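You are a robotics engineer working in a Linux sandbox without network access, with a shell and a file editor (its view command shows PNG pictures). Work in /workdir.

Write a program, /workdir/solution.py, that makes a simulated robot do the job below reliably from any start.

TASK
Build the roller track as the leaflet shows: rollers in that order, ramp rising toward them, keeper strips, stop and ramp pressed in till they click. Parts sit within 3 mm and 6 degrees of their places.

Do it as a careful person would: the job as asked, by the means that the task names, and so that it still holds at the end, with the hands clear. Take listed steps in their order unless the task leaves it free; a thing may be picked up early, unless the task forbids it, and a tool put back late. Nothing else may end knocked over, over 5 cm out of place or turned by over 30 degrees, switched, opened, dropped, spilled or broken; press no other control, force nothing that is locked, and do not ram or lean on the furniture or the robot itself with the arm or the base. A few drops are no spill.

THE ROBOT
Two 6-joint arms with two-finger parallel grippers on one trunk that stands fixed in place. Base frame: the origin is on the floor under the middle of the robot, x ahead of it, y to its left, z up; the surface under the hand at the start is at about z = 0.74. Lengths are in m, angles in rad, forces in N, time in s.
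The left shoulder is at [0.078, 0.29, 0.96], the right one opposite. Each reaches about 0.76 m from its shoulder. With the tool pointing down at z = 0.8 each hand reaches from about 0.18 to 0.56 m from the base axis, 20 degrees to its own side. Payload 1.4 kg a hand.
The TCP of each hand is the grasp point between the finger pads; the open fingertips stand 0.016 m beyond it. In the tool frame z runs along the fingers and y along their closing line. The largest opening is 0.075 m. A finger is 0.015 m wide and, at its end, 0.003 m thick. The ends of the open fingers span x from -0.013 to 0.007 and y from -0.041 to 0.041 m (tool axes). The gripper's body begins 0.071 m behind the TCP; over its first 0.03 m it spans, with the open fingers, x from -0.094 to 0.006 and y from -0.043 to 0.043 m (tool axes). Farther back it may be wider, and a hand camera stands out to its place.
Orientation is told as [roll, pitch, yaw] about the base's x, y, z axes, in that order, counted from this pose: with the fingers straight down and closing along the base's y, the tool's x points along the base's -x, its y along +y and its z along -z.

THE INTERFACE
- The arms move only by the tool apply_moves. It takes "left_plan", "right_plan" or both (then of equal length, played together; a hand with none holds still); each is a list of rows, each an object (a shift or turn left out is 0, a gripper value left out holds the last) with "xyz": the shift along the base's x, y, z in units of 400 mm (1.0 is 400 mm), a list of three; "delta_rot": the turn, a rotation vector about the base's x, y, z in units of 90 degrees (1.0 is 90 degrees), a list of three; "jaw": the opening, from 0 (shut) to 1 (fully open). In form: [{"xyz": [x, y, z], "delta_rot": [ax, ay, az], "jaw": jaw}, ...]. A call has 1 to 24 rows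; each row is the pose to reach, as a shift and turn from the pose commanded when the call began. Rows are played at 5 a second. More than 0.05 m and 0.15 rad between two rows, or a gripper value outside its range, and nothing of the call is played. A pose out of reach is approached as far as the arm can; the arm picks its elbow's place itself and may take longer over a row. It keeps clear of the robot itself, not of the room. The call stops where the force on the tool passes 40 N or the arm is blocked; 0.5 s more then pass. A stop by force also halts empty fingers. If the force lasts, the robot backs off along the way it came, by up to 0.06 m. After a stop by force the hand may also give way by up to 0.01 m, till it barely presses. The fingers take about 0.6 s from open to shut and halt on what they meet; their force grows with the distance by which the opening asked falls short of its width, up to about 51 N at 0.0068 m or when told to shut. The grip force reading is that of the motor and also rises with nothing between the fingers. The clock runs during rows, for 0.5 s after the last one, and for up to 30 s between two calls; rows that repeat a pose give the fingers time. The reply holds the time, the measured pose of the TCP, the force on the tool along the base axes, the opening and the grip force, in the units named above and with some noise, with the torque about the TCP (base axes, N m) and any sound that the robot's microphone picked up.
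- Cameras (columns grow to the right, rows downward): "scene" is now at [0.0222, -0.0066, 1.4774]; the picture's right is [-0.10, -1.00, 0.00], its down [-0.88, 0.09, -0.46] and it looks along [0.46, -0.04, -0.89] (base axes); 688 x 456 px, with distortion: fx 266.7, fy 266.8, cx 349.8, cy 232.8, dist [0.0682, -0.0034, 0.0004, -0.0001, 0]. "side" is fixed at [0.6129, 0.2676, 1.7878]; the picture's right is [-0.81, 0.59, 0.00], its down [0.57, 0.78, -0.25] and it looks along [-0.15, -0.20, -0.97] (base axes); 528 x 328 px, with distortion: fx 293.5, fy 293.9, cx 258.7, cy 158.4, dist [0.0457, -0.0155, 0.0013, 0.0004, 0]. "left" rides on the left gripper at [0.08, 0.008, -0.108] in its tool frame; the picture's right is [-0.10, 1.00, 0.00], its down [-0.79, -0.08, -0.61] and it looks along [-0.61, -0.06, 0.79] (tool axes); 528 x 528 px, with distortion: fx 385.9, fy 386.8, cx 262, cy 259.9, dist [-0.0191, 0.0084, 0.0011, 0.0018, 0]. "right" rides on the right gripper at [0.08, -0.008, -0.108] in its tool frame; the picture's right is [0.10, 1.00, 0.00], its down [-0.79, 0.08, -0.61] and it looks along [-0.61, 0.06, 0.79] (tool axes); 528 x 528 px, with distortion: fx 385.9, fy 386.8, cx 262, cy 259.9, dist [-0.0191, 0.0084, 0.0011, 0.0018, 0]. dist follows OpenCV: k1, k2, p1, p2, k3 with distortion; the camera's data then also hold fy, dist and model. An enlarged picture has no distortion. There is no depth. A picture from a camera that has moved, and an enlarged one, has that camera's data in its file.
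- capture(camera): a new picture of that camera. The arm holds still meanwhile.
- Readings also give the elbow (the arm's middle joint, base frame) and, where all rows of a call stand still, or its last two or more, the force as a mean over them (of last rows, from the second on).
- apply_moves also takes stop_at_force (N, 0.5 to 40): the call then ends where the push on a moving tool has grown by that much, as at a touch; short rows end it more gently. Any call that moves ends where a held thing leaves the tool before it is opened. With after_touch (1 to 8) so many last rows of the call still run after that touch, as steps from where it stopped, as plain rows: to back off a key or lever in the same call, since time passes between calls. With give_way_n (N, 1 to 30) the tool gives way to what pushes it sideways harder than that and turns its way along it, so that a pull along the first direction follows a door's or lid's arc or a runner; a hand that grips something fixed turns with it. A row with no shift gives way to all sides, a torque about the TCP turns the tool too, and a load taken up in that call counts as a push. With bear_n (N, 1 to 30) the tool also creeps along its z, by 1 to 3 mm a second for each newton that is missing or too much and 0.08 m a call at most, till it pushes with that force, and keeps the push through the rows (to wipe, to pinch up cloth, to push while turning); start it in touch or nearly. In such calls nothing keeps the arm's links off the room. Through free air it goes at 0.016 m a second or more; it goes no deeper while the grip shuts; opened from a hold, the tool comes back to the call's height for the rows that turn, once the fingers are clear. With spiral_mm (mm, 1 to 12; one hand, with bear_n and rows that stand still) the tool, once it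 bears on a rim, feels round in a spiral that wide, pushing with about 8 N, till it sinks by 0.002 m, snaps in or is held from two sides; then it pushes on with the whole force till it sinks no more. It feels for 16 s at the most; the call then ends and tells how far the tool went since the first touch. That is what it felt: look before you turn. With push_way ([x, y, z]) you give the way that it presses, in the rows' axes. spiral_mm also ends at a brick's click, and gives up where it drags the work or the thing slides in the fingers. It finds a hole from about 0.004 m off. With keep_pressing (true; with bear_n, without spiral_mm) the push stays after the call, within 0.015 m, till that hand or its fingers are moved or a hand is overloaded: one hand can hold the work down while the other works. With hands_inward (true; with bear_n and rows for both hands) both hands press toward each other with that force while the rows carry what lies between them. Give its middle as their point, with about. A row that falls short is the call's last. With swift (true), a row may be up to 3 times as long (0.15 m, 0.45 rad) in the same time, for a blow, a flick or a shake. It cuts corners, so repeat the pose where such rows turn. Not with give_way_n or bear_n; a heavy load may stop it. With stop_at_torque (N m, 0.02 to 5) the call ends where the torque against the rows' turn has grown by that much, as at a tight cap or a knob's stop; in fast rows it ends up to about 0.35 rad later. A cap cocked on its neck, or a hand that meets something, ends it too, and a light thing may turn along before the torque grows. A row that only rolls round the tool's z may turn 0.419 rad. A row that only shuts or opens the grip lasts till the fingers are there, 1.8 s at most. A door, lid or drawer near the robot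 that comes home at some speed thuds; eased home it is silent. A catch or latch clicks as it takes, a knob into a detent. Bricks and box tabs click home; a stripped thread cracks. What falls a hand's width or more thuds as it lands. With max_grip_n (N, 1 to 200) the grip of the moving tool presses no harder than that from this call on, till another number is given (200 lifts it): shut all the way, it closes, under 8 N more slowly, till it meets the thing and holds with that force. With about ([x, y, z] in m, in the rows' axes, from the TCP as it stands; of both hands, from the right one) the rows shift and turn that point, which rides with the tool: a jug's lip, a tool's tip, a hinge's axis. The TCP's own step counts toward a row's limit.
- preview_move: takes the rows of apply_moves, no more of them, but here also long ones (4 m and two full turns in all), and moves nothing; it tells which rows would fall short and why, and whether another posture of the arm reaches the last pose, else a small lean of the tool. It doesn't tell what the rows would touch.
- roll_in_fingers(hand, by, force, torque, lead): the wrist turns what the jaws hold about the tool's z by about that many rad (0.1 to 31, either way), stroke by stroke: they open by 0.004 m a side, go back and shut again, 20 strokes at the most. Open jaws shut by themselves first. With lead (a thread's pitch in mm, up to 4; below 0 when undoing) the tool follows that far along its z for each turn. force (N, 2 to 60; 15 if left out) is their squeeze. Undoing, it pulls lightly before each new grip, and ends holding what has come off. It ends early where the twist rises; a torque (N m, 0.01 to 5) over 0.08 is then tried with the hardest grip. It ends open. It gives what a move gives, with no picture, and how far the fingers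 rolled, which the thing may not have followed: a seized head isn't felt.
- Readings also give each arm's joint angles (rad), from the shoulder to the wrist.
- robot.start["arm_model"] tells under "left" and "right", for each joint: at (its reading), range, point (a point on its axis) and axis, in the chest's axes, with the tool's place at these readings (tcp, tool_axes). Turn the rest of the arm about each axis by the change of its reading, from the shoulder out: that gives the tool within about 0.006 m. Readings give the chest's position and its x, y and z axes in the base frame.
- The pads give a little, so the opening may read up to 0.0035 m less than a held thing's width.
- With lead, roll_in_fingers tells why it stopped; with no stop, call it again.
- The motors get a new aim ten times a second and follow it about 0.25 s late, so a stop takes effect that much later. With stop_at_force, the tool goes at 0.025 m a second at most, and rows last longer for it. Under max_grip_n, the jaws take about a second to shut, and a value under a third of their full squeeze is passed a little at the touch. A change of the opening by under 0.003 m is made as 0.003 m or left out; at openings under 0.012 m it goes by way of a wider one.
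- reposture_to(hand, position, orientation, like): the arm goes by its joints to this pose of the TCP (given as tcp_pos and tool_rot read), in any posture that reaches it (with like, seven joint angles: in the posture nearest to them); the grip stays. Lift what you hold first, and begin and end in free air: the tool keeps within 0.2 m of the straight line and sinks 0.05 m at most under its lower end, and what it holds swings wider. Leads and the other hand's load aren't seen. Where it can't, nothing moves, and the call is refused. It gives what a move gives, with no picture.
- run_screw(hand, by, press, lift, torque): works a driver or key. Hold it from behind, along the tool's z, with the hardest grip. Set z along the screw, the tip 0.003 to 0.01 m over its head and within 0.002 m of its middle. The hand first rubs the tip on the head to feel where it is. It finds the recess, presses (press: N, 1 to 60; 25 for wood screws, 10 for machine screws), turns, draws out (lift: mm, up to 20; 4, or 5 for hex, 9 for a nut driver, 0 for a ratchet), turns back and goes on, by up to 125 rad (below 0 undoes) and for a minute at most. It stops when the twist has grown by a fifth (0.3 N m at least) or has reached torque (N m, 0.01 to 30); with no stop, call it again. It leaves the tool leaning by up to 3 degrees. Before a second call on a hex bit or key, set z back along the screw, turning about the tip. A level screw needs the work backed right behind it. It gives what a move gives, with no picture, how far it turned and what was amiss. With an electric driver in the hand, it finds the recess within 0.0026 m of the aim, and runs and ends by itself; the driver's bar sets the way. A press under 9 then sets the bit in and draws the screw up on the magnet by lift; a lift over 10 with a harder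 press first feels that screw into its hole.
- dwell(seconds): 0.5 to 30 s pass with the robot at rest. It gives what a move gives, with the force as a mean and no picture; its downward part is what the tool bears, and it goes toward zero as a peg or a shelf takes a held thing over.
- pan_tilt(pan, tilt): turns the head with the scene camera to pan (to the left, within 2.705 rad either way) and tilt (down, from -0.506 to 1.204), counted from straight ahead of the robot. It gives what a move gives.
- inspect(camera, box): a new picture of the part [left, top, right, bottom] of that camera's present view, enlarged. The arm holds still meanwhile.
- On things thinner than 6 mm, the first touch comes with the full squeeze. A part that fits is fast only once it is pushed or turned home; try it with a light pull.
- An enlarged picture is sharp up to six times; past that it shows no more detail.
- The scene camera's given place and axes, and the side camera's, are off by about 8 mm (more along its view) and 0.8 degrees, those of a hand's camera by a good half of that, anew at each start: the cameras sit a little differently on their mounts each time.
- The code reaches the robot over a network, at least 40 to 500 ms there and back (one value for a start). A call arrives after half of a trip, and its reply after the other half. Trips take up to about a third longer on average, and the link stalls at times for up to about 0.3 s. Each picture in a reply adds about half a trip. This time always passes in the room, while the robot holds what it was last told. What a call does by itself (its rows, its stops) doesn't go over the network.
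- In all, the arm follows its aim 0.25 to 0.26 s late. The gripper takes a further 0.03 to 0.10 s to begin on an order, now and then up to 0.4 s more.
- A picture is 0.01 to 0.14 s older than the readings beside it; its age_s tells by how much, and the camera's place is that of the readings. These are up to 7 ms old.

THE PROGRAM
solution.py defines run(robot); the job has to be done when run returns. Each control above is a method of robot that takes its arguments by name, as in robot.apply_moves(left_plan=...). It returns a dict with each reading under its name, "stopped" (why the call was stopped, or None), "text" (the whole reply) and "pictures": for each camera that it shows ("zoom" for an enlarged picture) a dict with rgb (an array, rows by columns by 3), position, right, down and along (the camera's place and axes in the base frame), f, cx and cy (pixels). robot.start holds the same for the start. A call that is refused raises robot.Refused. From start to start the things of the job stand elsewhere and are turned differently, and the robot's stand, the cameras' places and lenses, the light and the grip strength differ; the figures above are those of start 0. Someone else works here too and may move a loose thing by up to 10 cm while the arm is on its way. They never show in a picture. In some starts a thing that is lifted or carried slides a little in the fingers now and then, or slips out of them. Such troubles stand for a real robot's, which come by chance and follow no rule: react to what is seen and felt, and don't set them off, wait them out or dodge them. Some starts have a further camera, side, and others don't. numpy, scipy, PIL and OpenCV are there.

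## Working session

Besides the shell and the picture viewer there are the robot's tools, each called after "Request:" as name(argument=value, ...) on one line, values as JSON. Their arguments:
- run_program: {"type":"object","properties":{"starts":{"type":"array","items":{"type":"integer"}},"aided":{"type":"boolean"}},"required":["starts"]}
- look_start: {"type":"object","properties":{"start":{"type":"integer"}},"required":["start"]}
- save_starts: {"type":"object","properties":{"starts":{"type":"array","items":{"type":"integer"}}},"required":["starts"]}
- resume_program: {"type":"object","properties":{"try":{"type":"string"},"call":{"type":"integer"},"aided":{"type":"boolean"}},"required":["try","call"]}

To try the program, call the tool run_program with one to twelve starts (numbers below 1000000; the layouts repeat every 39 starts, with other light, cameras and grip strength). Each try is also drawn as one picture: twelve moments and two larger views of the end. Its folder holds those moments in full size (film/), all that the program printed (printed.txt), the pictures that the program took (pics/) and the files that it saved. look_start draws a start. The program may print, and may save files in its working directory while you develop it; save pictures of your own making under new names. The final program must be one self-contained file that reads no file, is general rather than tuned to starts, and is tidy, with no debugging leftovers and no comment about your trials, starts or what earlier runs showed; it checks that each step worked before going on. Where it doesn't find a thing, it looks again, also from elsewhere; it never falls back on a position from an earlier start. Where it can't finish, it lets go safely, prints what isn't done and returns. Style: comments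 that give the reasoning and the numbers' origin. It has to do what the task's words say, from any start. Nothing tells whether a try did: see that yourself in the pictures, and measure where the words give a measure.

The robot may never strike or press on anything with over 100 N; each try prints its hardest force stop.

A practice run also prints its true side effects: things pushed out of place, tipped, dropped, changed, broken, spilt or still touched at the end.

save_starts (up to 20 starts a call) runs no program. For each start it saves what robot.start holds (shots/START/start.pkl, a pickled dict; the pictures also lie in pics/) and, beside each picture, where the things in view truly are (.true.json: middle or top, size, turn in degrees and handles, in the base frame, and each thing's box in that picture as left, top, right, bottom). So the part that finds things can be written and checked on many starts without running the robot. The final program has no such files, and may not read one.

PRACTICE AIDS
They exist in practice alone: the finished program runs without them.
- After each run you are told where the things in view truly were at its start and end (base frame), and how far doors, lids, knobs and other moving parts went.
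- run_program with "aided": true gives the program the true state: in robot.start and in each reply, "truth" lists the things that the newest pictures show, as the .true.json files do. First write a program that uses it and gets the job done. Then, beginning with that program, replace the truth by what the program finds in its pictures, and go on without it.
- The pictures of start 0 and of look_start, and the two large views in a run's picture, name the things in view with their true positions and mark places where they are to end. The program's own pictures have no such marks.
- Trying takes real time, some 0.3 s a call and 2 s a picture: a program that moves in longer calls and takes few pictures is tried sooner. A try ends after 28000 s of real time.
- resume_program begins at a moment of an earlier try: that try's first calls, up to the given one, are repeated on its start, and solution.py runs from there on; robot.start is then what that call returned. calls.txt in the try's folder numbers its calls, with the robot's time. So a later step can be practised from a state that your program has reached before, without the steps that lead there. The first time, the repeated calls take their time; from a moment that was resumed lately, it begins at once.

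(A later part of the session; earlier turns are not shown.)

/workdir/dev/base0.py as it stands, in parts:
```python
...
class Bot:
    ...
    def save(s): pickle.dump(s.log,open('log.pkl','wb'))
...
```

```bash
cd /workdir && cat > dev/sum.sh <<'E'
#!/bin/bash
# sum.sh dir : compact story
grep -E "^(TROUBLE|SEATED|pressed|CHECKPOINT|pick|drag|inserted|put away|to |Trace|[A-Za-z]*Error)|>>" $1/notes.txt | grep -v "heard: snap" | sed -e 's/ \[(\[.*//; s/keeper //; s/ lean0//; s/  */ /g; s/\[ /[/g; s/CHECKPOINT/CP/' | grep -v "^inserted 0" | cut -c1-${2:-130} | uniq -c | sed -e 's/^ *1 //'
E
chmod +x dev/sum.sh; dev/sum.sh runs/028_start3 | sed -n '/CP step1/,$p'
```

```text
CP step1 call 383 t 650.2
pick strip right cost 1.5 [0.536 -0.095 0.763] w13 tip[-52 0 30] dir[0.17 -0. -0.98]
SEATED strip t 694
pressed True 0.0
pick strip right cost 8.5 [0.286 0.075 0.745] w38 tip[-20 -3 19] dir[0. -1. -0.1]
to left w13 tip[52 0 30] dir[0. 0. -1.]
 >> 447 apply_moves right hand out of reach, approached as far as the arm can: row 5 (row 5: joint 4 at its end (1 is at the shoul
SEATED strip t 817
pressed True -0.4
pick strip left cost 8.8 [0.619 0.358 0.745] w38 tip[0 0 19] dir[0. -1. 0.07]
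to right w13 tip[-52 0 30] dir[0.17 -0. -0.98]
SEATED strip t 927
pressed True -0.3
pick strip right cost 12.3 [0.651 -0.122 0.745] w8 tip[-20 0 34] dir[0. -0.84 -0.54]
 >> 543 apply_moves heard: pop
 >> 548 apply_moves stopped in row 4 (right hand): the arm was blocked (hand on something outside); the commanded pose is now the 
TROUBLE stopped in row 4 (right hand): the arm was blocked (hand on something outside); the commanded pose is now the measured one
pick strip right cost 12.3 [0.651 -0.122 0.745] w8 tip[20 0 34] dir[0. -0.84 -0.54]
to left w13 tip[-52 0 30] dir[-0.17 0. -0.98]
SEATED strip t 1095
pressed True -0.4
CP step2 call 636 t 1131.5
pick stop right cost 7.0 [0.341 0.018 0.752] w43 tip[7 0 12] dir[1. -0. -0.]
to left w21 tip[0 0 49] dir[0. 0. -1.]
TROUBLE the stop is not in its seat
drag stop right [0.68 -0.521 0.803] [0.7 -0.24 -0.67] [-0.079 0.033 0. ]
      5 TROUBLE no hand reaches the stop
drag stop right [0.683 -0.502 0.804] [0.61 -0.2 -0.77] [-0.018 0.008 0. ]
      8 TROUBLE no hand reaches the stop
drag stop right [0.668 -0.513 0.803] [0.53 -0.52 -0.67] [-0. 0.085 0. ]
TROUBLE no way within reach
drag stop right [0.668 -0.513 0.803] [0.53 -0.52 -0.67] [-0. 0.085 0. ]
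TROUBLE no way within reach
drag stop right [0.668 -0.513 0.803] [0.53 -0.52 -0.67] [-0. 0.085 0. ]
TROUBLE no way within reach
      2 TROUBLE no hand reaches the stop
drag stop right [0.668 -0.513 0.803] [0.53 -0.52 -0.67] [-0. 0.085 0. ]
TROUBLE no way within reach
drag stop right [0.668 -0.513 0.803] [0.53 -0.52 -0.67] [-0. 0.085 0. ]
TROUBLE no way within reach
TROUBLE no hand reaches the stop
drag stop right [0.669 -0.513 0.803] [0.53 -0.52 -0.67] [-0. 0.085 0. ]
TROUBLE no way within reach
drag stop right [0.669 -0.513 0.803] [0.53 -0.52 -0.67] [-0. 0.085 0. ]
TROUBLE no way within reach
drag stop right [0.669 -0.513 0.803] [0.53 -0.52 -0.67] [-0. 0.085 0. ]
TROUBLE no way within reach
TROUBLE no hand reaches the stop
pick stop right cost 6.5 [0.671 -0.507 0.765] w21 tip[0 5 51] dir[0. 0.71 -0.71]
pick stop right cost 6.7 [0.671 -0.515 0.765] w21 tip[0 5 51] dir[0. 0.71 -0.71]
TROUBLE no way to take the stop
drag stop right [0.667 -0.514 0.8 ] [0.61 -0.21 -0.77] [-0.079 0.033 0. ]
drag stop right [0.657 -0.51 0.803] [0.53 -0.52 -0.67] [-0. 0.085 0. ]
TROUBLE no way within reach
drag stop right [0.657 -0.51 0.803] [0.53 -0.52 -0.67] [-0. 0.085 0. ]
TROUBLE no way within reach
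```

```bash
cd /workdir && cat > dev/ctx.sh <<'E'
#!/bin/bash
# ctx.sh dir pattern before [after] [nth]
n=$(grep -nE "$2" $1/notes.txt | sed -n "${5:-1}p" | cut -d: -f1); sed -n "$((n-$3)),$((n+${4:-0}))p" $1/notes.txt | sed -e 's/  */ /g; s/\[ /[/g' | cut -c1-${W:-190}
E
chmod +x dev/ctx.sh; dev/ctx.sh runs/028_start3 "heard: pop" 22 16; echo; W=300 dev/ctx.sh runs/028_start3 "stop is not in its seat" 22 4; cat dev/show.py
```

```text
 channel 0.76 [-0.1 0.2 -0.1 0.3 -0.1 0.1]
 sink 18 [-0.8 2.6 10.4] [-0.1 0.2 1. ]
 sink 11 [-1.1 2.5 3.9] [0. 0.3 1. ]
 sink 4 [-0.7 2.5 -2.6] [0.4 -0.9 2.3]
inserted 0
 loose keeper strip [0.92 0.12 0.91] [0.3 0.5 -0.1] [-0.2 -0.6 0.8]
 #83 loose call 524
seated off [-0.5 0.4 0.8 0.6 -0.3 -0.1]
SEATED keeper strip t 927 [([0.474, -0.076, 0.763], 85.0, 0)] [([0.456, 0.031, 0.756], -96.0, 0)]
press keeper strip right 0.1
 settle right 0 [6.6 -13.8 15.6] 1.09
 channel 0.79 [-0.2 -0.3 -1. 0. 0.1 -0.1]
 settle right 4 [1. -0.5 1.4] 0.19
 press 10 [0.7 1.2 0.2] [1.7 0.3 6.3]
 press 22 [0.7 1.2 -0.7] [0. 1. 10.]
 press 34 [1. 1. -1.5] [-0.7 1.2 13.5]
 press 46 [1.3 0.3 -2.1] [-3.1 -0.6 17.3]
 press 58 [1.2 0.4 -2.9] [-2.4 0. 19.8]
 >> 539 apply_moves heard: snap
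 press 70 [0.9 0.9 -4.5] [-7. -2.1 24.1]
pressed True -0.3 [([0.474, -0.075, 0.762], 84.0, 0)]
pick keeper strip right cost 12.3 [0.651 -0.122 0.745] w8 tip[-20 0 34] dir[0. -0.84 -0.54] lean0
 >> 543 apply_moves heard: pop
 settle right 0 [81.4 -24.4 2.5] 17.06
 loose keeper strip [0.75 0.45 0.75] [-0.7 -0. -1. ] [3.6 -6.2 -0.3]
 #84 loose call 546
 >> 548 apply_moves stopped in row 4 (right hand): the arm was blocked (hand on something outside); the commanded pose is now the measured one
TROUBLE stopped in row 4 (right hand): the arm was blocked (hand on something outside); the commanded pose is now the measured one
 channel again [0.29 0.78 0.59 0.57] [10.3 25.7 0. 0. 0. 8.1]
 review [('blu*', 0.83), ('red*', 0.67), ('red*', 0.92), ('whi*', 0.82), ('whi*', 0.71), ('whi*', 0.66), ('whi*', 0.68), ('whi*', 0.76), ('kee*', 0.69), ('kee*', 0.89), ('kee*', 0.8), ('kee+
 #85 view call 561
pick keeper strip right cost 12.3 [0.651 -0.122 0.745] w8 tip[20 0 34] dir[0. -0.84 -0.54] lean0
 settle right 0 [-18.9 2.4 5.4] 6.52
 loose keeper strip [0.87 0.47 0.87] [-0.3 0.2 0. ] [-0.5 -2.8 -1.5]
 #86 loose call 566
 settle right 3 [-0.7 0.2 -0.5] 0.09
 down [2.8 0.3 -0.6] [-1.6 0.2 1.8]
 gap 7.2 of 8.0 force 57
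 held 0.73 gap 7.2 [2.9 -2.3 3.8 -24.6 -0.1 0.1]

 held 0.81 gap 42.2 [-0. -0. -0. -0. 0. 0.]
 #99 held call 655
 offered 0.68 [1.1 0.4 -0.8 -0.4 0.4 0.2]
 #100 offered call 656
 settle left 4 [0.5 -1. 1.4] 0.12
 in [-0.8 0.2 -0.9]
 gap 20.1 of 20.8 force 57
 held 0.62 gap 20.1 [-0.4 -0.1 1. -0.2 -0.2 -0.2]
 #101 held call 669
next goal cost 0.0 [0.468 0.234 0.747]
 settle left 1 [0.9 0.8 0.9] 0.21
 held 0.66 gap 20.1 [0.7 0. -0.2 -0.1 -0.7 0.1]
 #102 held call 674
 channel 0.78 [0.1 0.5 0.4 0.4 0.3 -0.2]
 sink 19 [-0.2 -0.5 18.5] [0.1 0.5 0.5]
 sink 12 [0.2 -0.2 10.7] [0.9 0.3 1.7]
 sink 5 [0.1 -0.5 4.7] [-0.3 0.9 0.3]
 sink 0 [0.4 -0.5 -0.6] [-0.6 1.4 -0.1]
inserted 0
 loose stop [0.63 0.55 0.83] [3.8 0.8 -0. ] [0.6 2.1 -8.4]
 #103 loose call 682
seated off [4.4 -0.3 -8.4 0.7 -3.8 -0. ]
TROUBLE the stop is not in its seat
 channel again [0.74 0.74 0.57 0.55] [0.3 -0.7 0. 0. -0. -0.1]
 review [('blu*', 0.89), ('red*', 0.78), ('red*', 0.92), ('whi*', 0.83), ('whi*', 0.7), ('whi*', 0.82), ('whi*', 0.8), ('whi*', 0.76), ('kee*', 0.73), ('kee*', 0.9), ('kee*', 0.81), ('kee*', 0.92), ('sto+', 0.27), ('ram', 0.83)]
 #104 view call 694
 best drag 68.7 of 58
# show.py start|dir [tags/indices] [cols] [size]: kept pictures with their 'items' overlaid
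exec(open('/workdir/dev/lib.py').read())
d=sys.argv[1] if '/' in sys.argv[1] else lastrun(sys.argv[1]); D=pickle.load(open(d+'/log.pkl','rb')); L=D['log']
if len(sys.argv)==2: print(' '.join(f"{i}:{l['tag']}" for i,l in enumerate(L))); sys.exit()
idx=[]
for a in sys.argv[2].split(','):
    if ':' in a: x,y=a.split(':'); idx+=list(range(len(L)))[int(x or 0):int(y) if y else None]
    elif a.lstrip('-').isdigit(): idx.append(int(a)%len(L))
    else: idx+=[i for i,l in enumerate(L) if l['tag'].startswith(a)]
ims=[]; size=int(sys.argv[4]) if len(sys.argv)>4 else 528
for i in idx:
    l=L[i]; p=unkeep(l); items=[(KINDS[n].shape,inv(p.at)@T) for n,T in l.get('items',[])]
    hid=[]
    if l.get('mount') is not None: g=make_gripper(l['gap']); del g.planes[-1]; hid=[(g,inv(l['mount']),0)]
    ims.append(overlay(p,items,hid,scale=size/p.size[0],gam=.75,step=6))
mont(ims,int(sys.argv[3]) if len(sys.argv)>3 else 3,'/tmp/m.png',None,[f"{i} {L[i]['tag']}" for i in idx])
```

```bash
cd /workdir && sed -n '538,550p' runs/028_start3/calls.txt | cut -c1-400; python3 dev/show.py runs/028_start3 84,86,103,104 2 520; ls runs/028_start3/film; cat src/15_arm.py
```

```text
538 954.9 s apply_moves
539 956.3 s apply_moves
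540 960.9 s apply_moves
541 962.8 s apply_moves
542 966.1 s apply_moves
543 970.7 s apply_moves
544 973.9 s apply_moves
545 976.5 s apply_moves
546 976.5 s capture
547 979.1 s apply_moves
548 980.4 s apply_moves
549 981.4 s apply_moves
550 983.2 s apply_moves
00_0s.png
01_107s.png
02_340s.png
03_642s.png
04_983s.png
05_1268s.png
06_1335s.png
07_1357s.png
08_1379s.png
09_1401s.png
10_1427s.png
11_1499s.png

# ---------------------------------------------------------------- the arm's geometry

# Ranges, and the joints' places at zero angles (from robot.start["arm_model"]; the same for both
# arms but mirrored).
Q_LOW = np.array([-2.583, -1.535, 0.035, -1.535, 0.035, -2.059])
Q_HIGH = np.array([3.019, 2.059, 3.054, 1.535, 3.106, 2.059])
UPPER_ARM, FOREARM, WRIST_LINK = 0.264, float(np.hypot(0.06, 0.245)), 0.074
WRIST_TO_TCP = np.array([0.044, 0.0, 0.1663])  # tool axes
LEAST_BEND = 0.12  # the elbow is never straightened further; that costs 1 mm of reach
WORKING_BEND = 0.38  # with the elbow straighter than this the readings stray by up to a centimetre


def chain(hand, q):
    """Tool pose, and a point on and the direction of each joint's axis, at joint angles q."""
    s = SIDE[hand]
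    points = np.array([[0.06, 0.3 * s, 0.96], [0.08, 0.3 * s, 0.96], [0.08, 0.3 * s, 1.224],
                       [0.02, 0.3 * s, 1.469], [0.02, 0.3 * s, 1.543], [0.02, 0.3 * s, 1.543]])
    axes = np.array([[0, 0, -s], [0, 1, 0], [0, 1, 0], [0, 1, 0], [-s, 0, 0], [0, 1, 0]], float)
    T = np.eye(4)
    for i in range(6):
        R = rot(axes[i] * q[i])
        T = T @ pose(R, points[i] - R @ points[i])
        points[i], axes[i] = apply(T, points[i]), T[:3, :3] @ axes[i]
    return T @ pose([[1, 0, 0], [0, 0, -s], [0, s, 0]], [0.064, 0.1337 * s, 1.543]), points, axes


def joint_angles(hand, T):
    """Joint angles for the tool poses T (..., 4, 4), elbow up, and how far the arm could still stretch."""
    s = SIDE[hand]
    R = T[..., :3, :3]
    W = T[..., :3, 3] - R @ WRIST_TO_TCP - [0.06, 0.3 * s, 0.96]
    swing = np.arctan2(W[..., 1], W[..., 0])
    c, n = np.cos(swing)[..., None], np.sin(swing)[..., None]
    outward, sideways, upward = c * R[..., 0, :] + n * R[..., 1, :], c * R[..., 1, :] - n * R[..., 0, :], R[..., 2, :]
    q5 = np.arccos(np.clip(-s * sideways[..., 2], -1, 1))
    pitch = np.arctan2(outward[..., 2], upward[..., 2]) % (2 * np.pi)
    out = np.hypot(W[..., 0], W[..., 1]) - 0.02 - WRIST_LINK * np.sin(pitch)
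    high = W[..., 2] - WRIST_LINK * np.cos(pitch)
    span = np.hypot(out, high)
    bend = np.arccos(np.clip((span ** 2 - UPPER_ARM ** 2 - FOREARM ** 2) / (2 * UPPER_ARM * FOREARM), -1, np.cos(LEAST_BEND)))
    q2 = np.arctan2(out, high) - np.arctan2(FOREARM * np.sin(bend), UPPER_ARM + FOREARM * np.cos(bend))
    q3 = bend + np.arctan2(0.06, 0.245)
    across = np.cos(pitch)[..., None] * outward - np.sin(pitch)[..., None] * upward
    q6 = s * np.arctan2(across[..., 1], across[..., 0])
    return np.stack([-s * swing, q2, q3, pitch - q2 - q3, q5, q6], -1), UPPER_ARM + FOREARM - MM - span


# The hand as balls (tool axes: x, y, z, radius): fingertips, the fingers' roots, camera, wrist.
HAND_BALLS = np.array([(0, 38, 10, 7), (0, -38, 10, 7), (0, 48, -62, 16), (0, -48, -62, 16), (-45, 48, -62, 14),
                       (-45, -48, -62, 14), (-85, 48, -65, 16), (-85, -48, -65, 16), (90, 0, -120, 30),
                       (-44, 0, -166, 40)]) * MM
DECK = np.array([0.17, 0.47, 0.865])  # the robot refuses to move a hand in here: x, y and z of the corner


def body_room(hand, T, q):
    """How far hands at the poses T (joint angles q) stay from the deck, the head's post and the own upper arm."""
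    P = HAND_BALLS[:, :3] @ np.swapaxes(T[..., :3, :3], -1, -2) + T[..., None, :3, 3]
    swing, lean = -SIDE[hand] * q[..., :1], q[..., 1:2]
    outward = np.stack([np.cos(swing), np.sin(swing), 0 * swing], -1)
    along = outward * np.sin(lean)[..., None] + UP * np.cos(lean)[..., None]
    off = P - [0.06, 0.3 * SIDE[hand], 0.96] - 0.02 * outward
    off -= along * np.clip((off * along).sum(-1, keepdims=True), -0.03, UPPER_ARM)
    room = np.min([np.linalg.norm(off, axis=-1) - 0.045, np.hypot(P[..., 0], P[..., 1]) - 0.06,
                   np.max([P[..., 0] - DECK[0], np.abs(P[..., 1]) - DECK[1], P[..., 2] - DECK[2]], axis=0)], axis=0)
    return (room - HAND_BALLS[:, 3]).min(-1)


def gravity_torques(hand, q):
    """The joints' loads (N m) under guessed link masses; only their trend with posture matters."""
    T, P, A = chain(hand, q)
    masses = np.array([0, 1.2, 1.0, 0.4, 0.35, 0.8])
    centres = np.vstack([P[0], (P[1:4] + P[2:5]) / 2, P[4], apply(T, [-0.03, 0, -0.09])])
    return np.array([np.cross(masses[i:] @ (centres[i:] - P[i]), -9.81 * UP) @ A[i] for i in range(6)])
```

View /tmp/m.png

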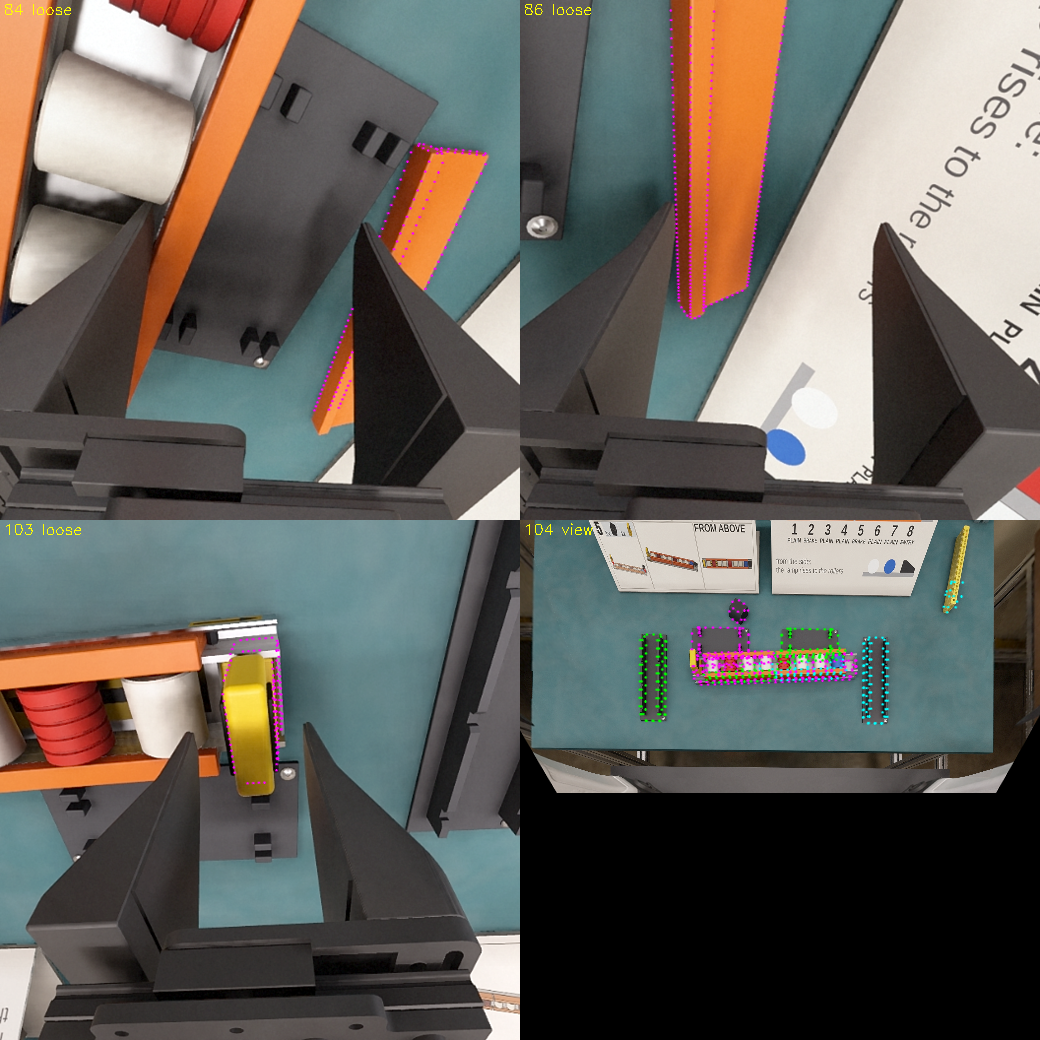

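```bash
cd /workdir && grep -E "settle right|>> " runs/028_start3/notes.txt | grep -v snap | sed -e 's/  */ /g; s/\[ /[/g; s/settle right//' | sed -n '48,92p' | cut -c1-330; echo; W=200 dev/ctx.sh runs/028_start3 ">> 447" 8 4; grep -c "joints allow" runs/028_start3/notes.txt; grep -h "out of reach" runs/*/notes.txt | cut -c1-330 | sed 's/.*apply_moves//' | sort | uniq -c | sort -rn | head
```

```text
  0 [-0. -0.2 -0.5] 0.29
  0 [3.2 -0.3 2.7] 0.39
  1 [0.1 -0.3 -3.9] 0.36
  1 [-0.4 0.1 -2.9] 0.40
  0 [0.9 -2.2 -2.3] 0.57
  0 [1.4 -2.4 0.3] 0.66
  1 [-1.3 -0.5 -2.1] 0.20

 settle left 0 [1.1 -0.4 1.6] 0.63
 held 0.86 gap 36.5 [-0.3 -0. 0.1 0.2 0.1 -0.1]
 #71 held call 441
 offered 0.85 [-2.2 -0.1 -0.3 2.1 -1.9 0.5]
 #72 offered call 442
 settle left 0 [-0.5 0. 0.7] 0.15
 in [-0.3 -0.2 -1.2]
 gap 12.2 of 13.2 force 57
 >> 447 apply_moves right hand out of reach, approached as far as the arm can: row 5 (row 5: joint 4 at its end (1 is at the shoulder); short by 0.01 m and 0.0 rad)
 held 0.80 gap 12.2 [0.2 0.3 -0.2 0.1 1. -0.1]
 #73 held call 451
next goal cost 0.5 [0.491 0.121 0.748]
 settle left 1 [-0.9 0.1 -0.4] 0.22
0
      1  right hand out of reach, approached as far as the arm can: row 5 (row 5: joint 4 at its end (1 is at the shoulder); short by 0.01 m and 0.0 rad)
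      1  right hand out of reach, approached as far as the arm can: row 20 (row 20: joint 4 at its end (1 is at the shoulder); short by 0.029 m and 0.07 rad)
      1  right hand out of reach, approached as far as the arm can: row 1 (row 1: joint 4 at its end (1 is at the shoulder); short by 0.018 m and 0.017 rad)
      1  right hand out of reach, approached as far as the arm can: row 1 (row 1: joint 4 at its end (1 is at the shoulder); short by 0.004 m and 0.0 rad)
      1  left hand out of reach, approached as far as the arm can: row 3 (row 3: joint 4 at its end (1 is at the shoulder); short by 0.014 m and 0.07 rad)
      1  left hand out of reach, approached as far as the arm can: row 20 (row 20: joint 4 at its end (1 is at the shoulder); short by 0.029 m and 0.07 rad)
      1  left hand out of reach, approached as far as the arm can: row 19 (row 19: joint 4 at its end (1 is at the shoulder); short by 0.014 m and 0.07 rad)
      1  left hand out of reach, approached as far as the arm can: row 12 (row 12: joint 4 at its end (1 is at the shoulder); short by 0.007 m and 0.035 rad)
      1  left hand out of reach, approached as far as the arm can: row 10 (row 10: the arm would meet the robot's body; short by 0.012 m and 0.07 rad) | stopped in row 10 (left hand): the arm was blocked (arm near the robot's body); the commanded pose is now the measured one
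      1  left hand out of reach, approached as far as the arm can: row 1 (row 1: joint 4 at its end (1 is at the shoulder); short by 0.018 m and 0.035 rad)
```

```bash
cd /workdir && grep -E "settle right|>> " runs/028_start3/notes.txt | grep -v snap | sed -e 's/  */ /g; s/\[ /[/g; s/settle right//' | sed -n '20,47p' | cut -c1-100; grep -h "out of reach" runs/*/notes.txt | grep -E "row (1|3|5|12|19|20) " | cut -c1-330 | head -8; grep -rn "commanded" runs/*/printed.txt | head -3
```

```text
  1 [0.7 -0.2 -1.1] 0.25
  0 [1.1 0.6 -2.4] 0.48
  1 [0.9 0. -0.2] 0.26
  1 [-0.5 -0.4 -0.5] 0.32
  0 [2.1 0.7 -1.8] 0.42
  0 [0.1 -0.9 0.3] 0.18
  1 [0.7 -0.1 0. ] 0.21
  0 [0.5 0. -4.3] 0.60
  1 [-0.2 0.3 -0.2] 0.20
  1 [0.5 1.1 -0.4] 0.37
  0 [0.2 0.2 -0.9] 0.60
  0 [0.3 -0.2 -1.4] 0.29
  0 [1.2 1.1 -2. ] 0.33
  0 [0.6 0.4 -1.1] 0.25
  0 [-0.4 1.2 1. ] 0.73
 >> 447 apply_moves right hand out of reach, approached as far as the arm can: row 5 (row 5: joint 4
  0 [11.3 -12.3 25.2] 1.52
  4 [6.6 3.8 7.2] 1.07
  1 [3.8 -3.7 12.2] 0.58
  0 [6.6 -13.8 15.6] 1.09
  4 [1. -0.5 1.4] 0.19
 >> 543 apply_moves heard: pop
  0 [81.4 -24.4 2.5] 17.06
 >> 548 apply_moves stopped in row 4 (right hand): the arm was blocked (hand on something outside); 
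  0 [-18.9 2.4 5.4] 6.52
  3 [-0.7 0.2 -0.5] 0.09
  0 [2.8 0.1 4.9] 0.73
  0 [0.7 -1.9 -3.2] 0.62
   >> 576 apply_moves left hand out of reach, approached as far as the arm can: row 20 (row 20: joint 4 at its end (1 is at the shoulder); short by 0.029 m and 0.07 rad)
   >> 911 apply_moves left hand out of reach, approached as far as the arm can: row 1 (row 1: joint 4 at its end (1 is at the shoulder); short by 0.018 m and 0.035 rad)
   >> 492 apply_moves right hand out of reach, approached as far as the arm can: row 20 (row 20: joint 4 at its end (1 is at the shoulder); short by 0.029 m and 0.07 rad)
   >> 731 apply_moves left hand out of reach, approached as far as the arm can: row 12 (row 12: joint 4 at its end (1 is at the shoulder); short by 0.007 m and 0.035 rad)
   >> 746 apply_moves left hand out of reach, approached as far as the arm can: row 19 (row 19: joint 4 at its end (1 is at the shoulder); short by 0.014 m and 0.07 rad)
   >> 747 apply_moves left hand out of reach, approached as far as the arm can: row 3 (row 3: joint 4 at its end (1 is at the shoulder); short by 0.014 m and 0.07 rad)
   >> 748 apply_moves left hand out of reach, approached as far as the arm can: row 1 (row 1: joint 4 at its end (1 is at the shoulder); short by 0.013 m and 0.052 rad)
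   >> 65 apply_moves right hand out of reach, approached as far as the arm can: row 1 (row 1: joint 4 at its end (1 is at the shoulder); short by 0.004 m and 0.0 rad)
```

```bash
cd /workdir && dev/ctx.sh runs/028_start0 "missed the keeper" 8 0; echo;  dev/ctx.sh runs/028_start0 "beside the stop" 6 0; echo; dev/ctx.sh runs/028_start0 "missed the ramp" 7 0; echo ==1; dev/ctx.sh runs/028_start1 "missed the ramp" 7 0; echo; dev/ctx.sh runs/028_start1 "beside the ramp" 6 0; echo; dev/ctx.sh runs/028_start1 "beside the keeper" 6 0; echo;  dev/ctx.sh runs/028_start1 "missed the keeper" 7 0; echo; dev/ctx.sh runs/028_start1 "missed the keeper" 18 0 2
```

```text
pressed True -0.1 [([0.335, -0.073, 0.762], 88.0, 0)]
pick keeper strip right cost 10.1 [0.604 -0.062 0.745] w38 tip[-60 2 19] dir[0. -0.99 0.13] lean0
 settle right 0 [-0.1 0.2 0.2] 0.34
 loose keeper strip [0.82 0.49 0.83] [1.5 -5.6 0.2] [1.6 -5.6 -0.3]
 #77 loose call 498
 settle right 2 [-0.3 -0.2 -1.5] 0.37
 down [-0.8 0.1 2.5] [-2.6 -1.7 6.6]
 gap 0.0 of 38.0 force 38
TROUBLE the fingers missed the keeper strip

pick stop left cost 12.6 [0.257 -0.112 0.752] w43 tip[6 0 15] dir[0.87 -0. 0.5 ] lean0
 settle left 0 [-2.4 -28.9 0.6] 4.71
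 loose stop [0.86 0.55] [-1.8 2.7 -0.5] [-3.5 -2.7 0.1]
 #101 loose call 688
 settle left 4 [1.6 -3. 0.2] 0.12
 down [-1.7 2.4 20.4] [-0.5 1.5 9.5]
TROUBLE the fingers met something beside the stop

pick ramp left cost 10.5 [0.256 0.19 0.755] w43 tip[-6 0 12] dir[-0.97 0. 0.26] lean0
 settle left 0 [0.3 -30.3 2.4] 3.78
 loose ramp [0.8 0.63 0.56 0.59 0.49 0.48 0.6 0.53 0.76 0.46 0.63 0.63 0.63 0.66 0.73 0.49 0.58 0.45] [-0.6 1. -0.2] [-1.4 -1.6 -0. ]
 #119 loose call 857
 settle left 4 [0.4 -2.3 0.6] 0.37
 down [1.2 4.9 -1.5] [0.4 0.5 0.9]
 gap 28.4 of 43.2 force 51
TROUBLE the fingers missed the ramp
==1
pick ramp left cost 8.1 [0.346 -0.143 0.755] w43 tip[-6 0 16] dir[-0.97 0. -0.26] lean0
 settle left 0 [-8. -1.8 8.9] 2.25
 loose ramp [0.78 0.41 0.54 0.54 0.54 0.5 0.54 0.56 0.57 0.69 0.34 0.38 0.28 0.46 0.35 0.72 0.27 0.45] [-1.3 -0.9 1.4] [-0.9 -2.2 -0. ]
 #123 loose call 926
 settle left 1 [-0.7 -0.1 0.7] 0.44
 down [3. 1.7 -3.4] [1.7 -2.4 0. ]
 gap 28.5 of 43.2 force 58
TROUBLE the fingers missed the ramp

pick ramp left cost 12.3 [0.348 -0.145 0.762] w29 tip[0 5 17] dir[0. 0.97 -0.26] lean0
 settle left 0 [-8.7 -0.8 7.8] 2.50
 loose ramp [0.7 0.55 0.37 0.25 0.22 0.3 0.3 0.35 0.53 0.29 0.57 0.27 0.55 0.35 0.2 0.2 ] [1.1 0.1 -1.5] [-0.5 -3.1 -0.4]
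 #125 loose call 949
 settle left 3 [-0.1 -0.3 0. ] 0.32
 down [10.9 0.1 18.9] [2.6 -1.2 8.3]
TROUBLE the fingers met something beside the ramp

pick keeper strip right cost 9.0 [0.658 -0.289 0.748] w38 tip[40 0 19] dir[-0.5 -0.87 0. ] lean0
 settle right 0 [-2.5 2.1 -3.4] 0.11
 loose keeper strip [0.86 0.3 0.86] [0.6 -0.1 -0.1] [1.3 0.3 -1.7]
 #85 loose call 607
 settle right 0 [0.1 0.7 0.7] 0.23
 down [0.7 -0.5 4.3] [-1.1 -1.5 6.6]
TROUBLE the fingers met something beside the keeper strip

pick keeper strip right cost 20.5 [0.696 0.031 0.748] w8 tip[80 3 34] dir[-0.5 -0.66 -0.56] lean0
 settle right 0 [-1.1 2.1 -2.8] 0.38
 loose keeper strip [0.78 0.4 0.78] [0.3 0.1 -0. ] [1.3 0.5 -0.9]
 #87 loose call 628
 settle right 0 [-0.4 -0.3 -1.1] 0.19
 down [1.7 1.1 -4.3] [0. -0.1 1.4]
 gap 13.8 of 8.0 force 58
TROUBLE the fingers missed the keeper strip

 down [1.8 1.6 -3.1] [0.7 -0.9 2.3]
 gap 7.0 of 8.0 force 58
 held 0.78 gap 7.0 [-1.3 1.1 5. 11.1 -0.2 -11.1]
 #99 held call 724
next air cost 12.4 [0.39 0. 0.841]
to left w13 tip[-52 0 30] dir[0.5 -0. -0.87] lean0
 settle right 0 [2.2 3. 2.8] 1.47
 held 0.80 gap 7.0 [-0.3 0.1 1. 2.6 0.2 -2.4]
 #100 held call 728
 >> 731 apply_moves left hand out of reach, approached as far as the arm can: row 12 (row 12: joint 4 at its end (1 is at the shoulder); short by 0.007 m and 0.035 rad)
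 settle left 0 [0.9 -134.5 1.2] 34.24
 held 0.78 gap 7.0 [-0.1 0.2 0.2 1.1 0.2 -0.7]
 #101 held call 734
 offered 0.74 [-2.4 -1.9 0.1 -0.2 -0.8 0.5]
 #102 offered call 735
 settle left 4 [18.5 -6.6 4.1] 2.59
 in [-17.1 8.8 -1.7]
 gap 0.0 of 13.2 force 44
TROUBLE the fingers missed the keeper strip
```

```bash
cd /workdir && python3 dev/show.py runs/028_start0 77,119,121 3 420 && cp /tmp/m.png /tmp/m1.png && python3 dev/show.py runs/028_start1 87,123,125 3 420 && python3 -c "
from PIL import Image
a=Image.open('/tmp/m1.png');b=Image.open('/tmp/m.png');c=Image.new('RGB',(a.width,a.height+b.height));c.paste(a,(0,0));c.paste(b,(0,a.height));c.save('/tmp/m.png')"; sed -n '/^def make_gripper/,/^$/p;/^def make_ramp/,/^$/p;/^def make_stop/,/^$/p;/^def make_strip/,/^$/p' src/25_parts.py
```

```text
def make_strip():
    """Origin under the middle of the web, length along x, head up."""
    s = Shape()
    s.body(box(-101, 101, -2.6, 2.6, 0, 30), 0.9, 0.4)
    s.body(box(-101, 101, -6.6, 6.6, 30, 38), 0.9, 0.4)
    s.edges = [np.r_[e[:13], e[13:] * (1 if abs(e[3] - e[0]) > 0.1 else 3)] for e in s.edges]
    return s.done()

def make_stop():
    """Origin under the middle of the foot; a rubber pad on each face."""
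    s = Shape()
    s.body(box(-11.5, 11.5, -21.6, 21.6, 0, 29.2), 0.5, 0.4)
    s.body(box(-9.5, 9.5, -25, 25, 29.2, 70), 3.6, 0.0)
    s.solid(box(-10.4, 10.4, -17, 17, 45.6, 64))
    for x in (-10.4, 10.4):
        s.path([(x, y, z) for y, z in ((-17, 45.6), (17, 45.6), (17, 64), (-17, 64), (-17, 45.6))], 0.7)
    return s.done()

def make_ramp():
    """Origin under its middle, the high side facing -x."""
    s = Shape()
    s.body(prism([(-14.6, 0), (14.6, 0), (14.6, 29.7), (-14.6, 41)], -21.6, 21.6), 0.7, 0.35)
    return s.done()

def make_gripper(gap):
    """Fingers, body, motor and camera. Its edges are the fingers' outline as their own camera sees it."""
    s = Shape()
    g = gap / 2 / MM
    for k in (1, -1):
        cuts = [[[x, k * (g + y), z] for x in (x0, x1) for y in (y0, y1)] for z, x0, x1, y0, y1 in FINGER]
        for a, b in zip(cuts, cuts[1:]):
            s.solid(np.array(a + b))
        s.path([(x, k * (g + y), z) for x, y, z in ((-7, 0, 15.8), (5.7, 0, 15.8), (5.7, 2.7, 15.8))], 2.0)
        s.path([(x, k * (g + y), z) for x, y, z in ((5.7, 2.7, 15.8), (7, 6.6, -12.5), (9.1, 22.1, -55.3))])
        s.path([(x, k * (g + y), z) for x, y, z in ((-7, 0, 15.8), (-30.6, 0.8, -12.5), (-39, 1.3, -22.6))])
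    s.solid(box(-95, 9, -43, 43, -88, -61))
    s.solid(drum(32, -200, -88, 8)[:, [0, 2, 1]] - [44, 0, 0])
    s.solid(box(9, 108, -22, 22, -140, -98))  # the camera on its rod
    return s.done()
```

View /tmp/m.png

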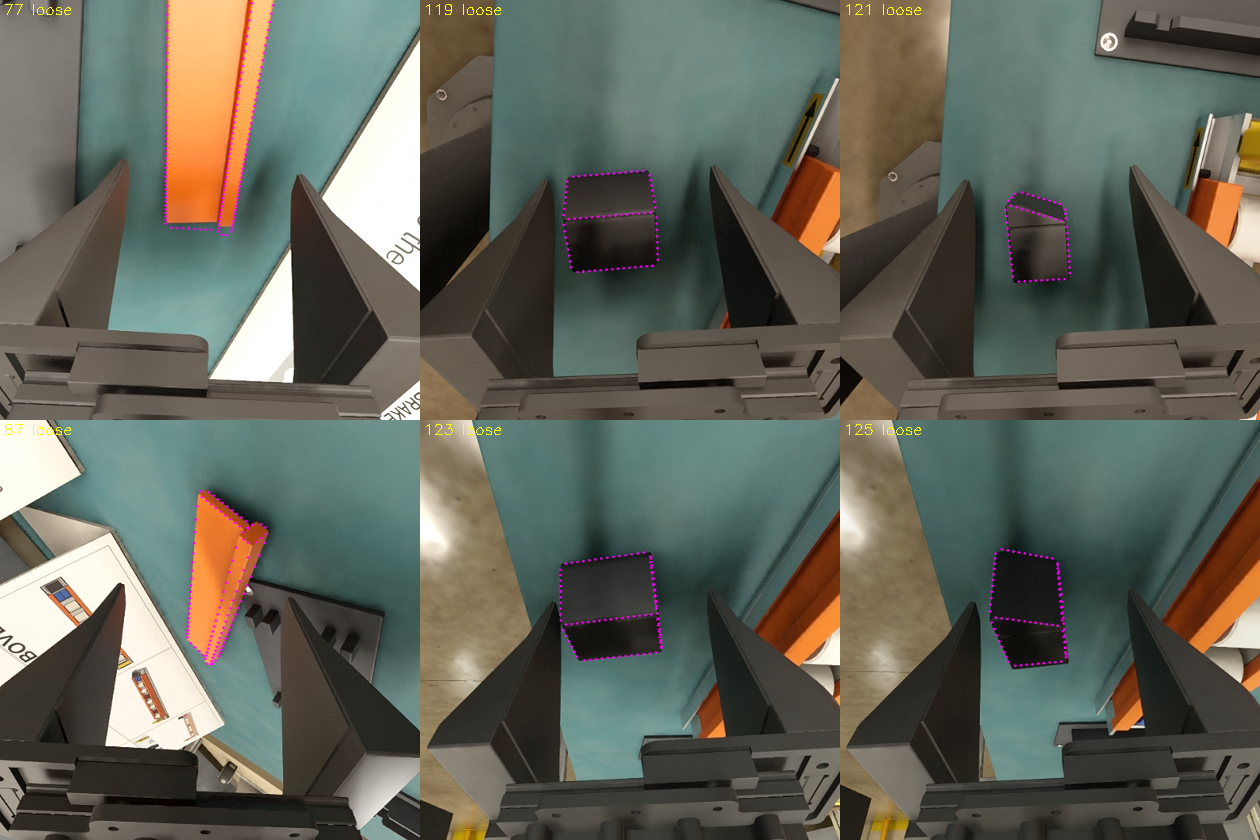

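```bash
cd /workdir && for n in 1 2 3; do W=150 dev/ctx.sh runs/028_start1 "not in its seat" 9 0 $n; echo; done; grep -h "seated off" runs/028_start*/notes.txt | sed -e 's/  */ /g; s/seated off//' | tr '\n' ' '; cat src/30_vision.py | sed -n '/^def fit_shape/,$p'
```

```text
 held 0.72 gap 38.7 [-0.5 0.1 0.7 0.1 -0. -0.1]
 #24 held call 145
 channel 0.82 [-1.5 0.5 0.2 0.2 0. -0. ]
 sink 8 [-0.5 -0.8 7.3] [0.8 0.2 -0.6]
 sink 0 [-0.1 -0.3 0.4] [1.2 -0.3 -0.4]
inserted 0
 loose red roller [0.56 0.58] [-0. -0.3 -0.3] [6.3 -0.5 -0.3]
 #25 loose call 151
seated off [0.1 6.3 -0.3 0.3 0. -0.3]
TROUBLE the red roller is not in its seat

 channel 0.87 [0.1 0.5 0.4 -0.2 0.1 -0.1]
 sink 18 [-0.3 -0.5 17.4] [0.9 -0.8 -0.1]
 sink 11 [-0.9 -0.4 10.9] [0.4 0.6 0.7]
 sink 4 [-1. 0.2 5.2] [1.8 -0.3 2.5]
 sink 0 [-1. 0.2 4.9] [0.3 -0.4 2.4]
inserted 0
 loose keeper strip [0.62 0.66 0.66 0.91] [-1.8 3.1 0.3] [-6.2 -1.9 -6.6]
 #64 loose call 396
seated off [-3. 7.1 -6.6 3. 2. 0.3]
TROUBLE the keeper strip is not in its seat

 channel 0.79 [0.7 -1.5 -0.3 -0. 0.1 -0. ]
 sink 18 [-1.1 -4.8 18.2] [0. -0.6 -0.4]
 sink 11 [-1.5 -4.9 11.2] [0.7 -0.6 -0.1]
 sink 4 [-2.1 -4.8 7.7] [-0.2 -0.7 2.8]
 sink 0 [-2.1 -4.7 7.3] [-0.4 0.3 5.6]
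inserted 0
 loose keeper strip [0.79 0.37 0.83] [-3.1 -2.6 -0.2] [1.6 8.4 1.8]
 #82 loose call 524
seated off [-7.6 2. 1.9 2.8 -2.9 -0.2]
TROUBLE the keeper strip is not in its seat

 [-0. -0.6 0.9 -0.1 0. -0.1]  [ 0.7 0. 0.7 -0.3 0. 0.3]  [-0.1 -1.1 0.4 -1.1 0. -0.4]  [ 0.3 -0.6 0.9 0. -0. -0.2]  [-0.2 0.1 0.7 0.9 -0. 0.4]  [ 0.1 -0.4 0.8 0.2 0. 0.4]  [-0.7 -0.2 0.2 0.2 -0. -0.2]  [ 0.1 -0.3 0.2 0.6 -0. -0.2]  [ 0.4 -0.1 0.6 0.9 -0. 0.5]  [-1.5 1.5 1.1 1. -0.3 -0. ]  [ 2.9 -1.2 1.5 -2.8 1. 0.1]  [ 0.6 0.3 0. -0.1 -0.3 -0.2]  [-1.2 -0. 0.2 -0.4 -0. -0.1]  [ 1.1 -0.3 0.8 0.4 -0.8 0.3]  [-1.4 0.2 2. -0.6 -0.6 -0.5]  [-0. 0.3 0.6 0.9 -0. 0.6]  [ 0.1 6.3 -0.3 0.3 0. -0.3]  [ 0.1 -0.8 0.1 0.5 -0. -0.4]  [ 0. -0.8 0.6 0. -0. -0.1]  [-0.3 -0.4 0.1 0.2 0. 0.1]  [ 1.2 -0.1 0.5 0.8 -0. 1.3]  [ 1.5 0.1 -0.3 0. 0. 0.1]  [-0.1 0. 0.1 0.8 -0. -0.8]  [ 0.1 -0.6 0.1 0.8 -0. 0.6]  [ 0. -0.1 -0.1 0.7 -0. -0.5]  [-3. 7.1 -6.6 3. 2. 0.3]  [-0.1 -1. -0. 0.2 -0.2 0.1]  [-7.6 2. 1.9 2.8 -2.9 -0.2]  [-1.7 0.1 0.3 -0.1 0.1 0.1]  [-4.2 0. 1.4 0.6 0.7 0.2]  [ 1.6 0.2 0.3 1.1 -0.2 -0.1]  [-0.6 -0.3 1.4 -0.5 2.7 -0.4]  [ 0.4 -0.8 0.1 -0. -0. 0.4]  [-0.3 -1.1 0.3 0.7 -0. 0. ]  [ 0.7 -0.7 -0.3 1.1 0. -0.1]  [-0.1 -0.6 0.3 0.3 -0. 0.2]  [-3. 8. -2.4 -1.2 -0. 0.8]  [-0.2 -0.4 1.1 1. 0. -0. ]  [-0.2 -0.5 -0. 0.2 0. -0.5]  [ 0.3 -0.5 0.5 0.5 -0. 0.3]  [ 0.3 -0.6 0.3 0.5 0. 0.2]  [-0.4 0.2 -0.1 -0. 0. -0.2]  [ 0.7 0.8 0.2 -0.1 -0.8 0.1]  [ 2. -1. 0.9 -1.9 -0.8 0.1]  [-0.5 0.4 0.8 0.6 -0.3 -0.1]  [-0.6 -0.3 -0. -0.1 0.6 0.1]  [ 4.4 -0.3 -8.4 0.7 -3.8 -0. ] def fit_shape(pic, shape, T, spread, hiders=(), keep=3):
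    """The pose near T that best explains the picture.

    spread (6 x k) holds the standard motions, in the shape's frame, by which T may be off.
    """
    fits = [refine(pic, shape, T, spread, xi, hiders) for xi in search(pic, shape, T, spread, hiders, keep)]
    return max(fits, key=lambda f: f.share - 0.002 * f.strain, default=Fit(T))
```

```bash
cd /workdir && sed -n '/^def find_channel_again/,$p' src/45_survey.py; sed -n '/^def refine/,/^def fit_shape/p' src/30_vision.py
```

```text
def find_channel_again(view, area, shape, was, fixed):
    """The pose of the channel, whose shape includes its parts: where it was, else anywhere. Or None."""
    weight = ((area > 0) & ~cover(view, fixed, 2)) * (1.0 - 1.5 * view.paint("mat"))
    guesses = [was]
    for u, yaw, _ in best_boxes(weight, 480, 68, 3, 2.5 * DEG):
        # Both ends look alike once the label is covered; a push doesn't turn it half round.
        yaw += np.pi * (np.cos(yaw - heading(was[:3, 0])) < 0)
        guesses.append(pose(rot_z(yaw), view.ground(u, TABLE + 0.012)[0] - 0.012 * UP))
    fits = [fit_shape(view, shape, inv(view.at) @ T, np.diag([0.008, 0.006, 0, 0, 0, 0.03])) for T in guesses]
    fit = max(fits, key=lambda f: f.share)
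    note(" channel again", np.round([f.share for f in fits], 2), mmdeg(inv(was) @ view.at @ fit.T))
    return view.at @ fit.T if fit.share > 0.35 else None


def judge(pic, kind, fit, hiders, mask=None):
    """How well a fit explains the picture, from 0 to 1: by its edges, by its colour, and by
    how little of the mask (the colour that is still unexplained) lies right round it."""
    score = fit.share * painted(pic, kind, fit.T, hiders)[0] ** 2 - 0.002 * fit.strain
    if mask is not None:
        u = pic.project(apply(fit.T, kind.shape.hull))
        ring = np.zeros(mask.shape, np.uint8)
        for width, value in ((9, 1), (4, 0)):
            cv2.polylines(ring, [cv2.convexHull(np.round(u).astype(np.int32))], True, value, width)
        inside = silhouette(pic, kind.shape, pic.at @ fit.T, np.zeros_like(ring))
        score *= 1 - mask[ring > inside].mean() if (ring > inside).any() else 0
    return score


def stances(view, kind, u, yaw, mask, keep):
    """The ways to lie, round the pixel u, whose silhouettes best match the mask."""
    r = int(np.ptp(kind.shape.hull, axis=0).max() / MM * 0.75) + 12
    origin = np.round(u).astype(int) - r
    patch = cv2.getRectSubPix(mask.astype(np.float32), (2 * r + 1, 2 * r + 1), tuple((origin + r).astype(float)))
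    patch = cv2.resize(patch, None, fx=0.5, fy=0.5, interpolation=cv2.INTER_AREA)
    yaws = yaw + np.array([0, np.pi]) if kind is KEEPER else np.arange(0, np.pi * (1 if kind.round else 2), 10 * DEG)
    ranked = []
    for rest in kind.rests:
        high = apply(rest, kind.middle)[2]
        for a in yaws:
            T = pose(rot_z(a), view.ground(u, TABLE + high)[0] - high * UP) @ rest
            outline_px = (view.pixels(apply(T, kind.shape.hull)) - origin) / 2 - 5
            shape = np.zeros(np.array(patch.shape) - 10, np.uint8)
            cv2.fillConvexPoly(shape, cv2.convexHull(np.round(outline_px * 8).astype(np.int32)), 1, shift=3)
            rim = cv2.dilate(shape, disc(5)) - shape
            match = cv2.matchTemplate(patch, (shape - 0.5 * rim).astype(np.float32), cv2.TM_CCORR)
            _, top, _, (col, row) = cv2.minMaxLoc(match)
            # Pixels of the colour that are explained count for, those claimed without it against.
            ranked.append((2 * top - shape.sum(), moved(T, np.array([5 - row, 5 - col, 0]) * 2 * MM)))
    ranked.sort(key=lambda s: -s[0])
    best = []
    for _, T in ranked:
        if len(best) < keep and all(apart(T, other)[1] > 25 * DEG for other in best):
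            best.append(T)
    return best


def find_cradled(view, kind, known):
    """The best match for a roller in the free seats of racks and channel, or None."""
    found = []
    hiders = hiders_in(view, known, -1 * MM)
    for t in known:
        for seat in cradles([t]):
            T = inv(view.at) @ seat
            free = all(norm(u.middle - seat[:3, 3]) > 0.02 for u in known if u.kind.round)
            if free and painted(view, kind, T, hiders)[0] > 0.6:
                fit = fit_shape(view, kind.shape, T, play(kind, seat, [0.0015, 0.0015, 0], 0.01), hiders)
                # The empty channel is white and full of edges, too.
                found.append(Thing(kind, seat, fit.share - 0.3 * (t.kind is TRACK and "white" in kind.paints)))
    return max((t for t in found if t.score > 0.3), key=lambda t: t.score, default=None)


def find_part(view, kind, mask, known):
    """The best match for a part among the pixels of the mask, or None."""
    length, width = {KEEPER: (200, 30), CARTON_STOP: (55, 45)}.get(kind, (38, 38))
    eye, best = view.at[:3, 3], None
    for u, yaw, weight in best_boxes(mask, length, width, 3, 3 * DEG if kind is KEEPER else 30 * DEG):
        if best and (best.score > 0.5 or weight < 0.4):
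            break
        near = [t for t in known if t.shape.gap(apply(inv(t.T), view.ground(u, TABLE + 0.02)))[0] < length * MM]
        hiders = hiders_in(view, near, -1 * MM)
        for T in stances(view, kind, u, yaw, mask, 2 if kind.round else 8):
            for loose in (0.1, 1.0)[:1 + bool(near)]:  # next to other things it may lie on them, tipped
                turns = np.array([6, 1.5, 0] if kind is KEEPER else [7, 7, 0]) * loose + [0, 0, 3]
                spread = play(kind, T, [0.004, 0.004, 0], turns * DEG, rot_z(heading(T[:3, 0])))
                fit = fit_shape(view, kind.shape, inv(view.at) @ T, spread, hiders, keep=2)
                lain = grounded(kind, view.at @ fit.T, eye, near)
                fit = fit_shape(view, kind.shape, inv(view.at) @ lain, spread * [0.4, 0.4, 0, 0.2, 0.2, 0.2], hiders, 2)
                # In doubt, the plain way to lie is the likelier one.
                score = judge(view, kind, fit, hiders, mask) - 0.03 * loose - 0.1 * (lain[2, 2] < -0.5)
                if best is None or score > best.score:
                    best = Thing(kind, lain if kind.round else view.at @ fit.T, score)
    return best if best and best.score > 0.2 else None


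def find_as_before(view, part, known, mask=None):
    """How well a part matches the picture where it is thought to be."""
    hiders = hiders_in(view, [t for t in known if t is not part], -1 * MM)
    spread = play(part.kind, part.T, [0.0015, 0.0015, 0], 0.7 * DEG)
    return judge(view, part.kind, fit_shape(view, part.shape, inv(view.at) @ part.T, spread, hiders), hiders, mask)


def find_parts(view, area, kinds, known, before=()):
    """Looks for one part of each of the kinds listed, outside of the known things. A part of `before`
    that still lies as it did keeps its pose, which may stem from a closer look."""
    found = []
    for kind in kinds:
        things = known + found
        alike = [t for t in things if kind.paints[0] in t.kind.paints or t.kind is TRACK and kind is CARTON_STOP]
        if kind is ENTRY_RAMP:  # shadows and the channel's grooves are dark too
            alike = things
        mask = view.paint(kind.paints[0]) & ~cover(view, alike, 1)
        mask &= (area if kind is not KEEPER else cv2.dilate(area, np.ones((21, 1)), iterations=3)) > 0
        if kind is CARTON_STOP:  # its pad belongs to it
            mask = cv2.morphologyEx(mask.astype(np.uint8), cv2.MORPH_CLOSE, disc(23)) > 0
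        part = kind.round and find_cradled(view, kind, things) or find_part(view, kind, mask, things)
        for old in before:
            if old.kind is kind and old not in found and (part is None or norm(old.middle - part.middle) < 0.04):
                old.score = find_as_before(view, old, things, None if kind.round else mask)
                if old.score > (part.score - 0.06 if part else 0.35):
                    part = old
        if part:
            found.append(part)
    return found
def refine(pic, shape, T0, spread, xi, hiders, reaches=(3.0, 2.0, 1.5)):
    """Pull the outline onto the edges next to it, to a fraction of a pixel."""
    P, D, w, out = outline(pic, shape, T0 @ motion(spread @ xi), hiders, 4.0)
    if len(P) < 12:
        return Fit(T0)
    # Neighbouring points err alike, so a whole outline counts as 40 independent ones at most.
    trust = 1 / (0.3 ** 2 * max(1.0, w.sum() / 40))
    # Blur makes a thing look a little fatter or thinner; that must not be taken for distance.
    x = np.r_[xi, 0]
    for reach in reaches:
        u, n, J = linearise(pic, P, D, T0 @ motion(spread @ x[:-1]))
        A = np.c_[J @ spread, 0.3 * np.sign((J[:, :3] * out).sum(1))]
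        miss = pic.edge_offsets(u, n, reach) - A[:, -1] * x[-1]
        found = np.isfinite(miss)
        miss, step = np.nan_to_num(miss), np.zeros(len(x))
        for _ in range(3):
            weight = found * w * trust / (1 + ((miss - A @ step) / (0.4 * reach)) ** 2)
            step = np.linalg.solve((A.T * weight) @ A + np.eye(len(x)), (A.T * weight) @ miss - x)
        x = x + step
    share = (found * w * np.exp(-0.5 * ((miss - A @ step) / 0.7) ** 2)).sum() / w.sum()
    fat = (J.T * weight) @ A[:, -1]
    info = (J.T * weight) @ J - np.outer(fat, fat) / (1 + weight @ A[:, -1] ** 2)
    return Fit(T0 @ motion(spread @ x[:-1]), info, share, 4.0 * w.sum(), float(x @ x))


def fit_shape(pic, shape, T, spread, hiders=(), keep=3):
```

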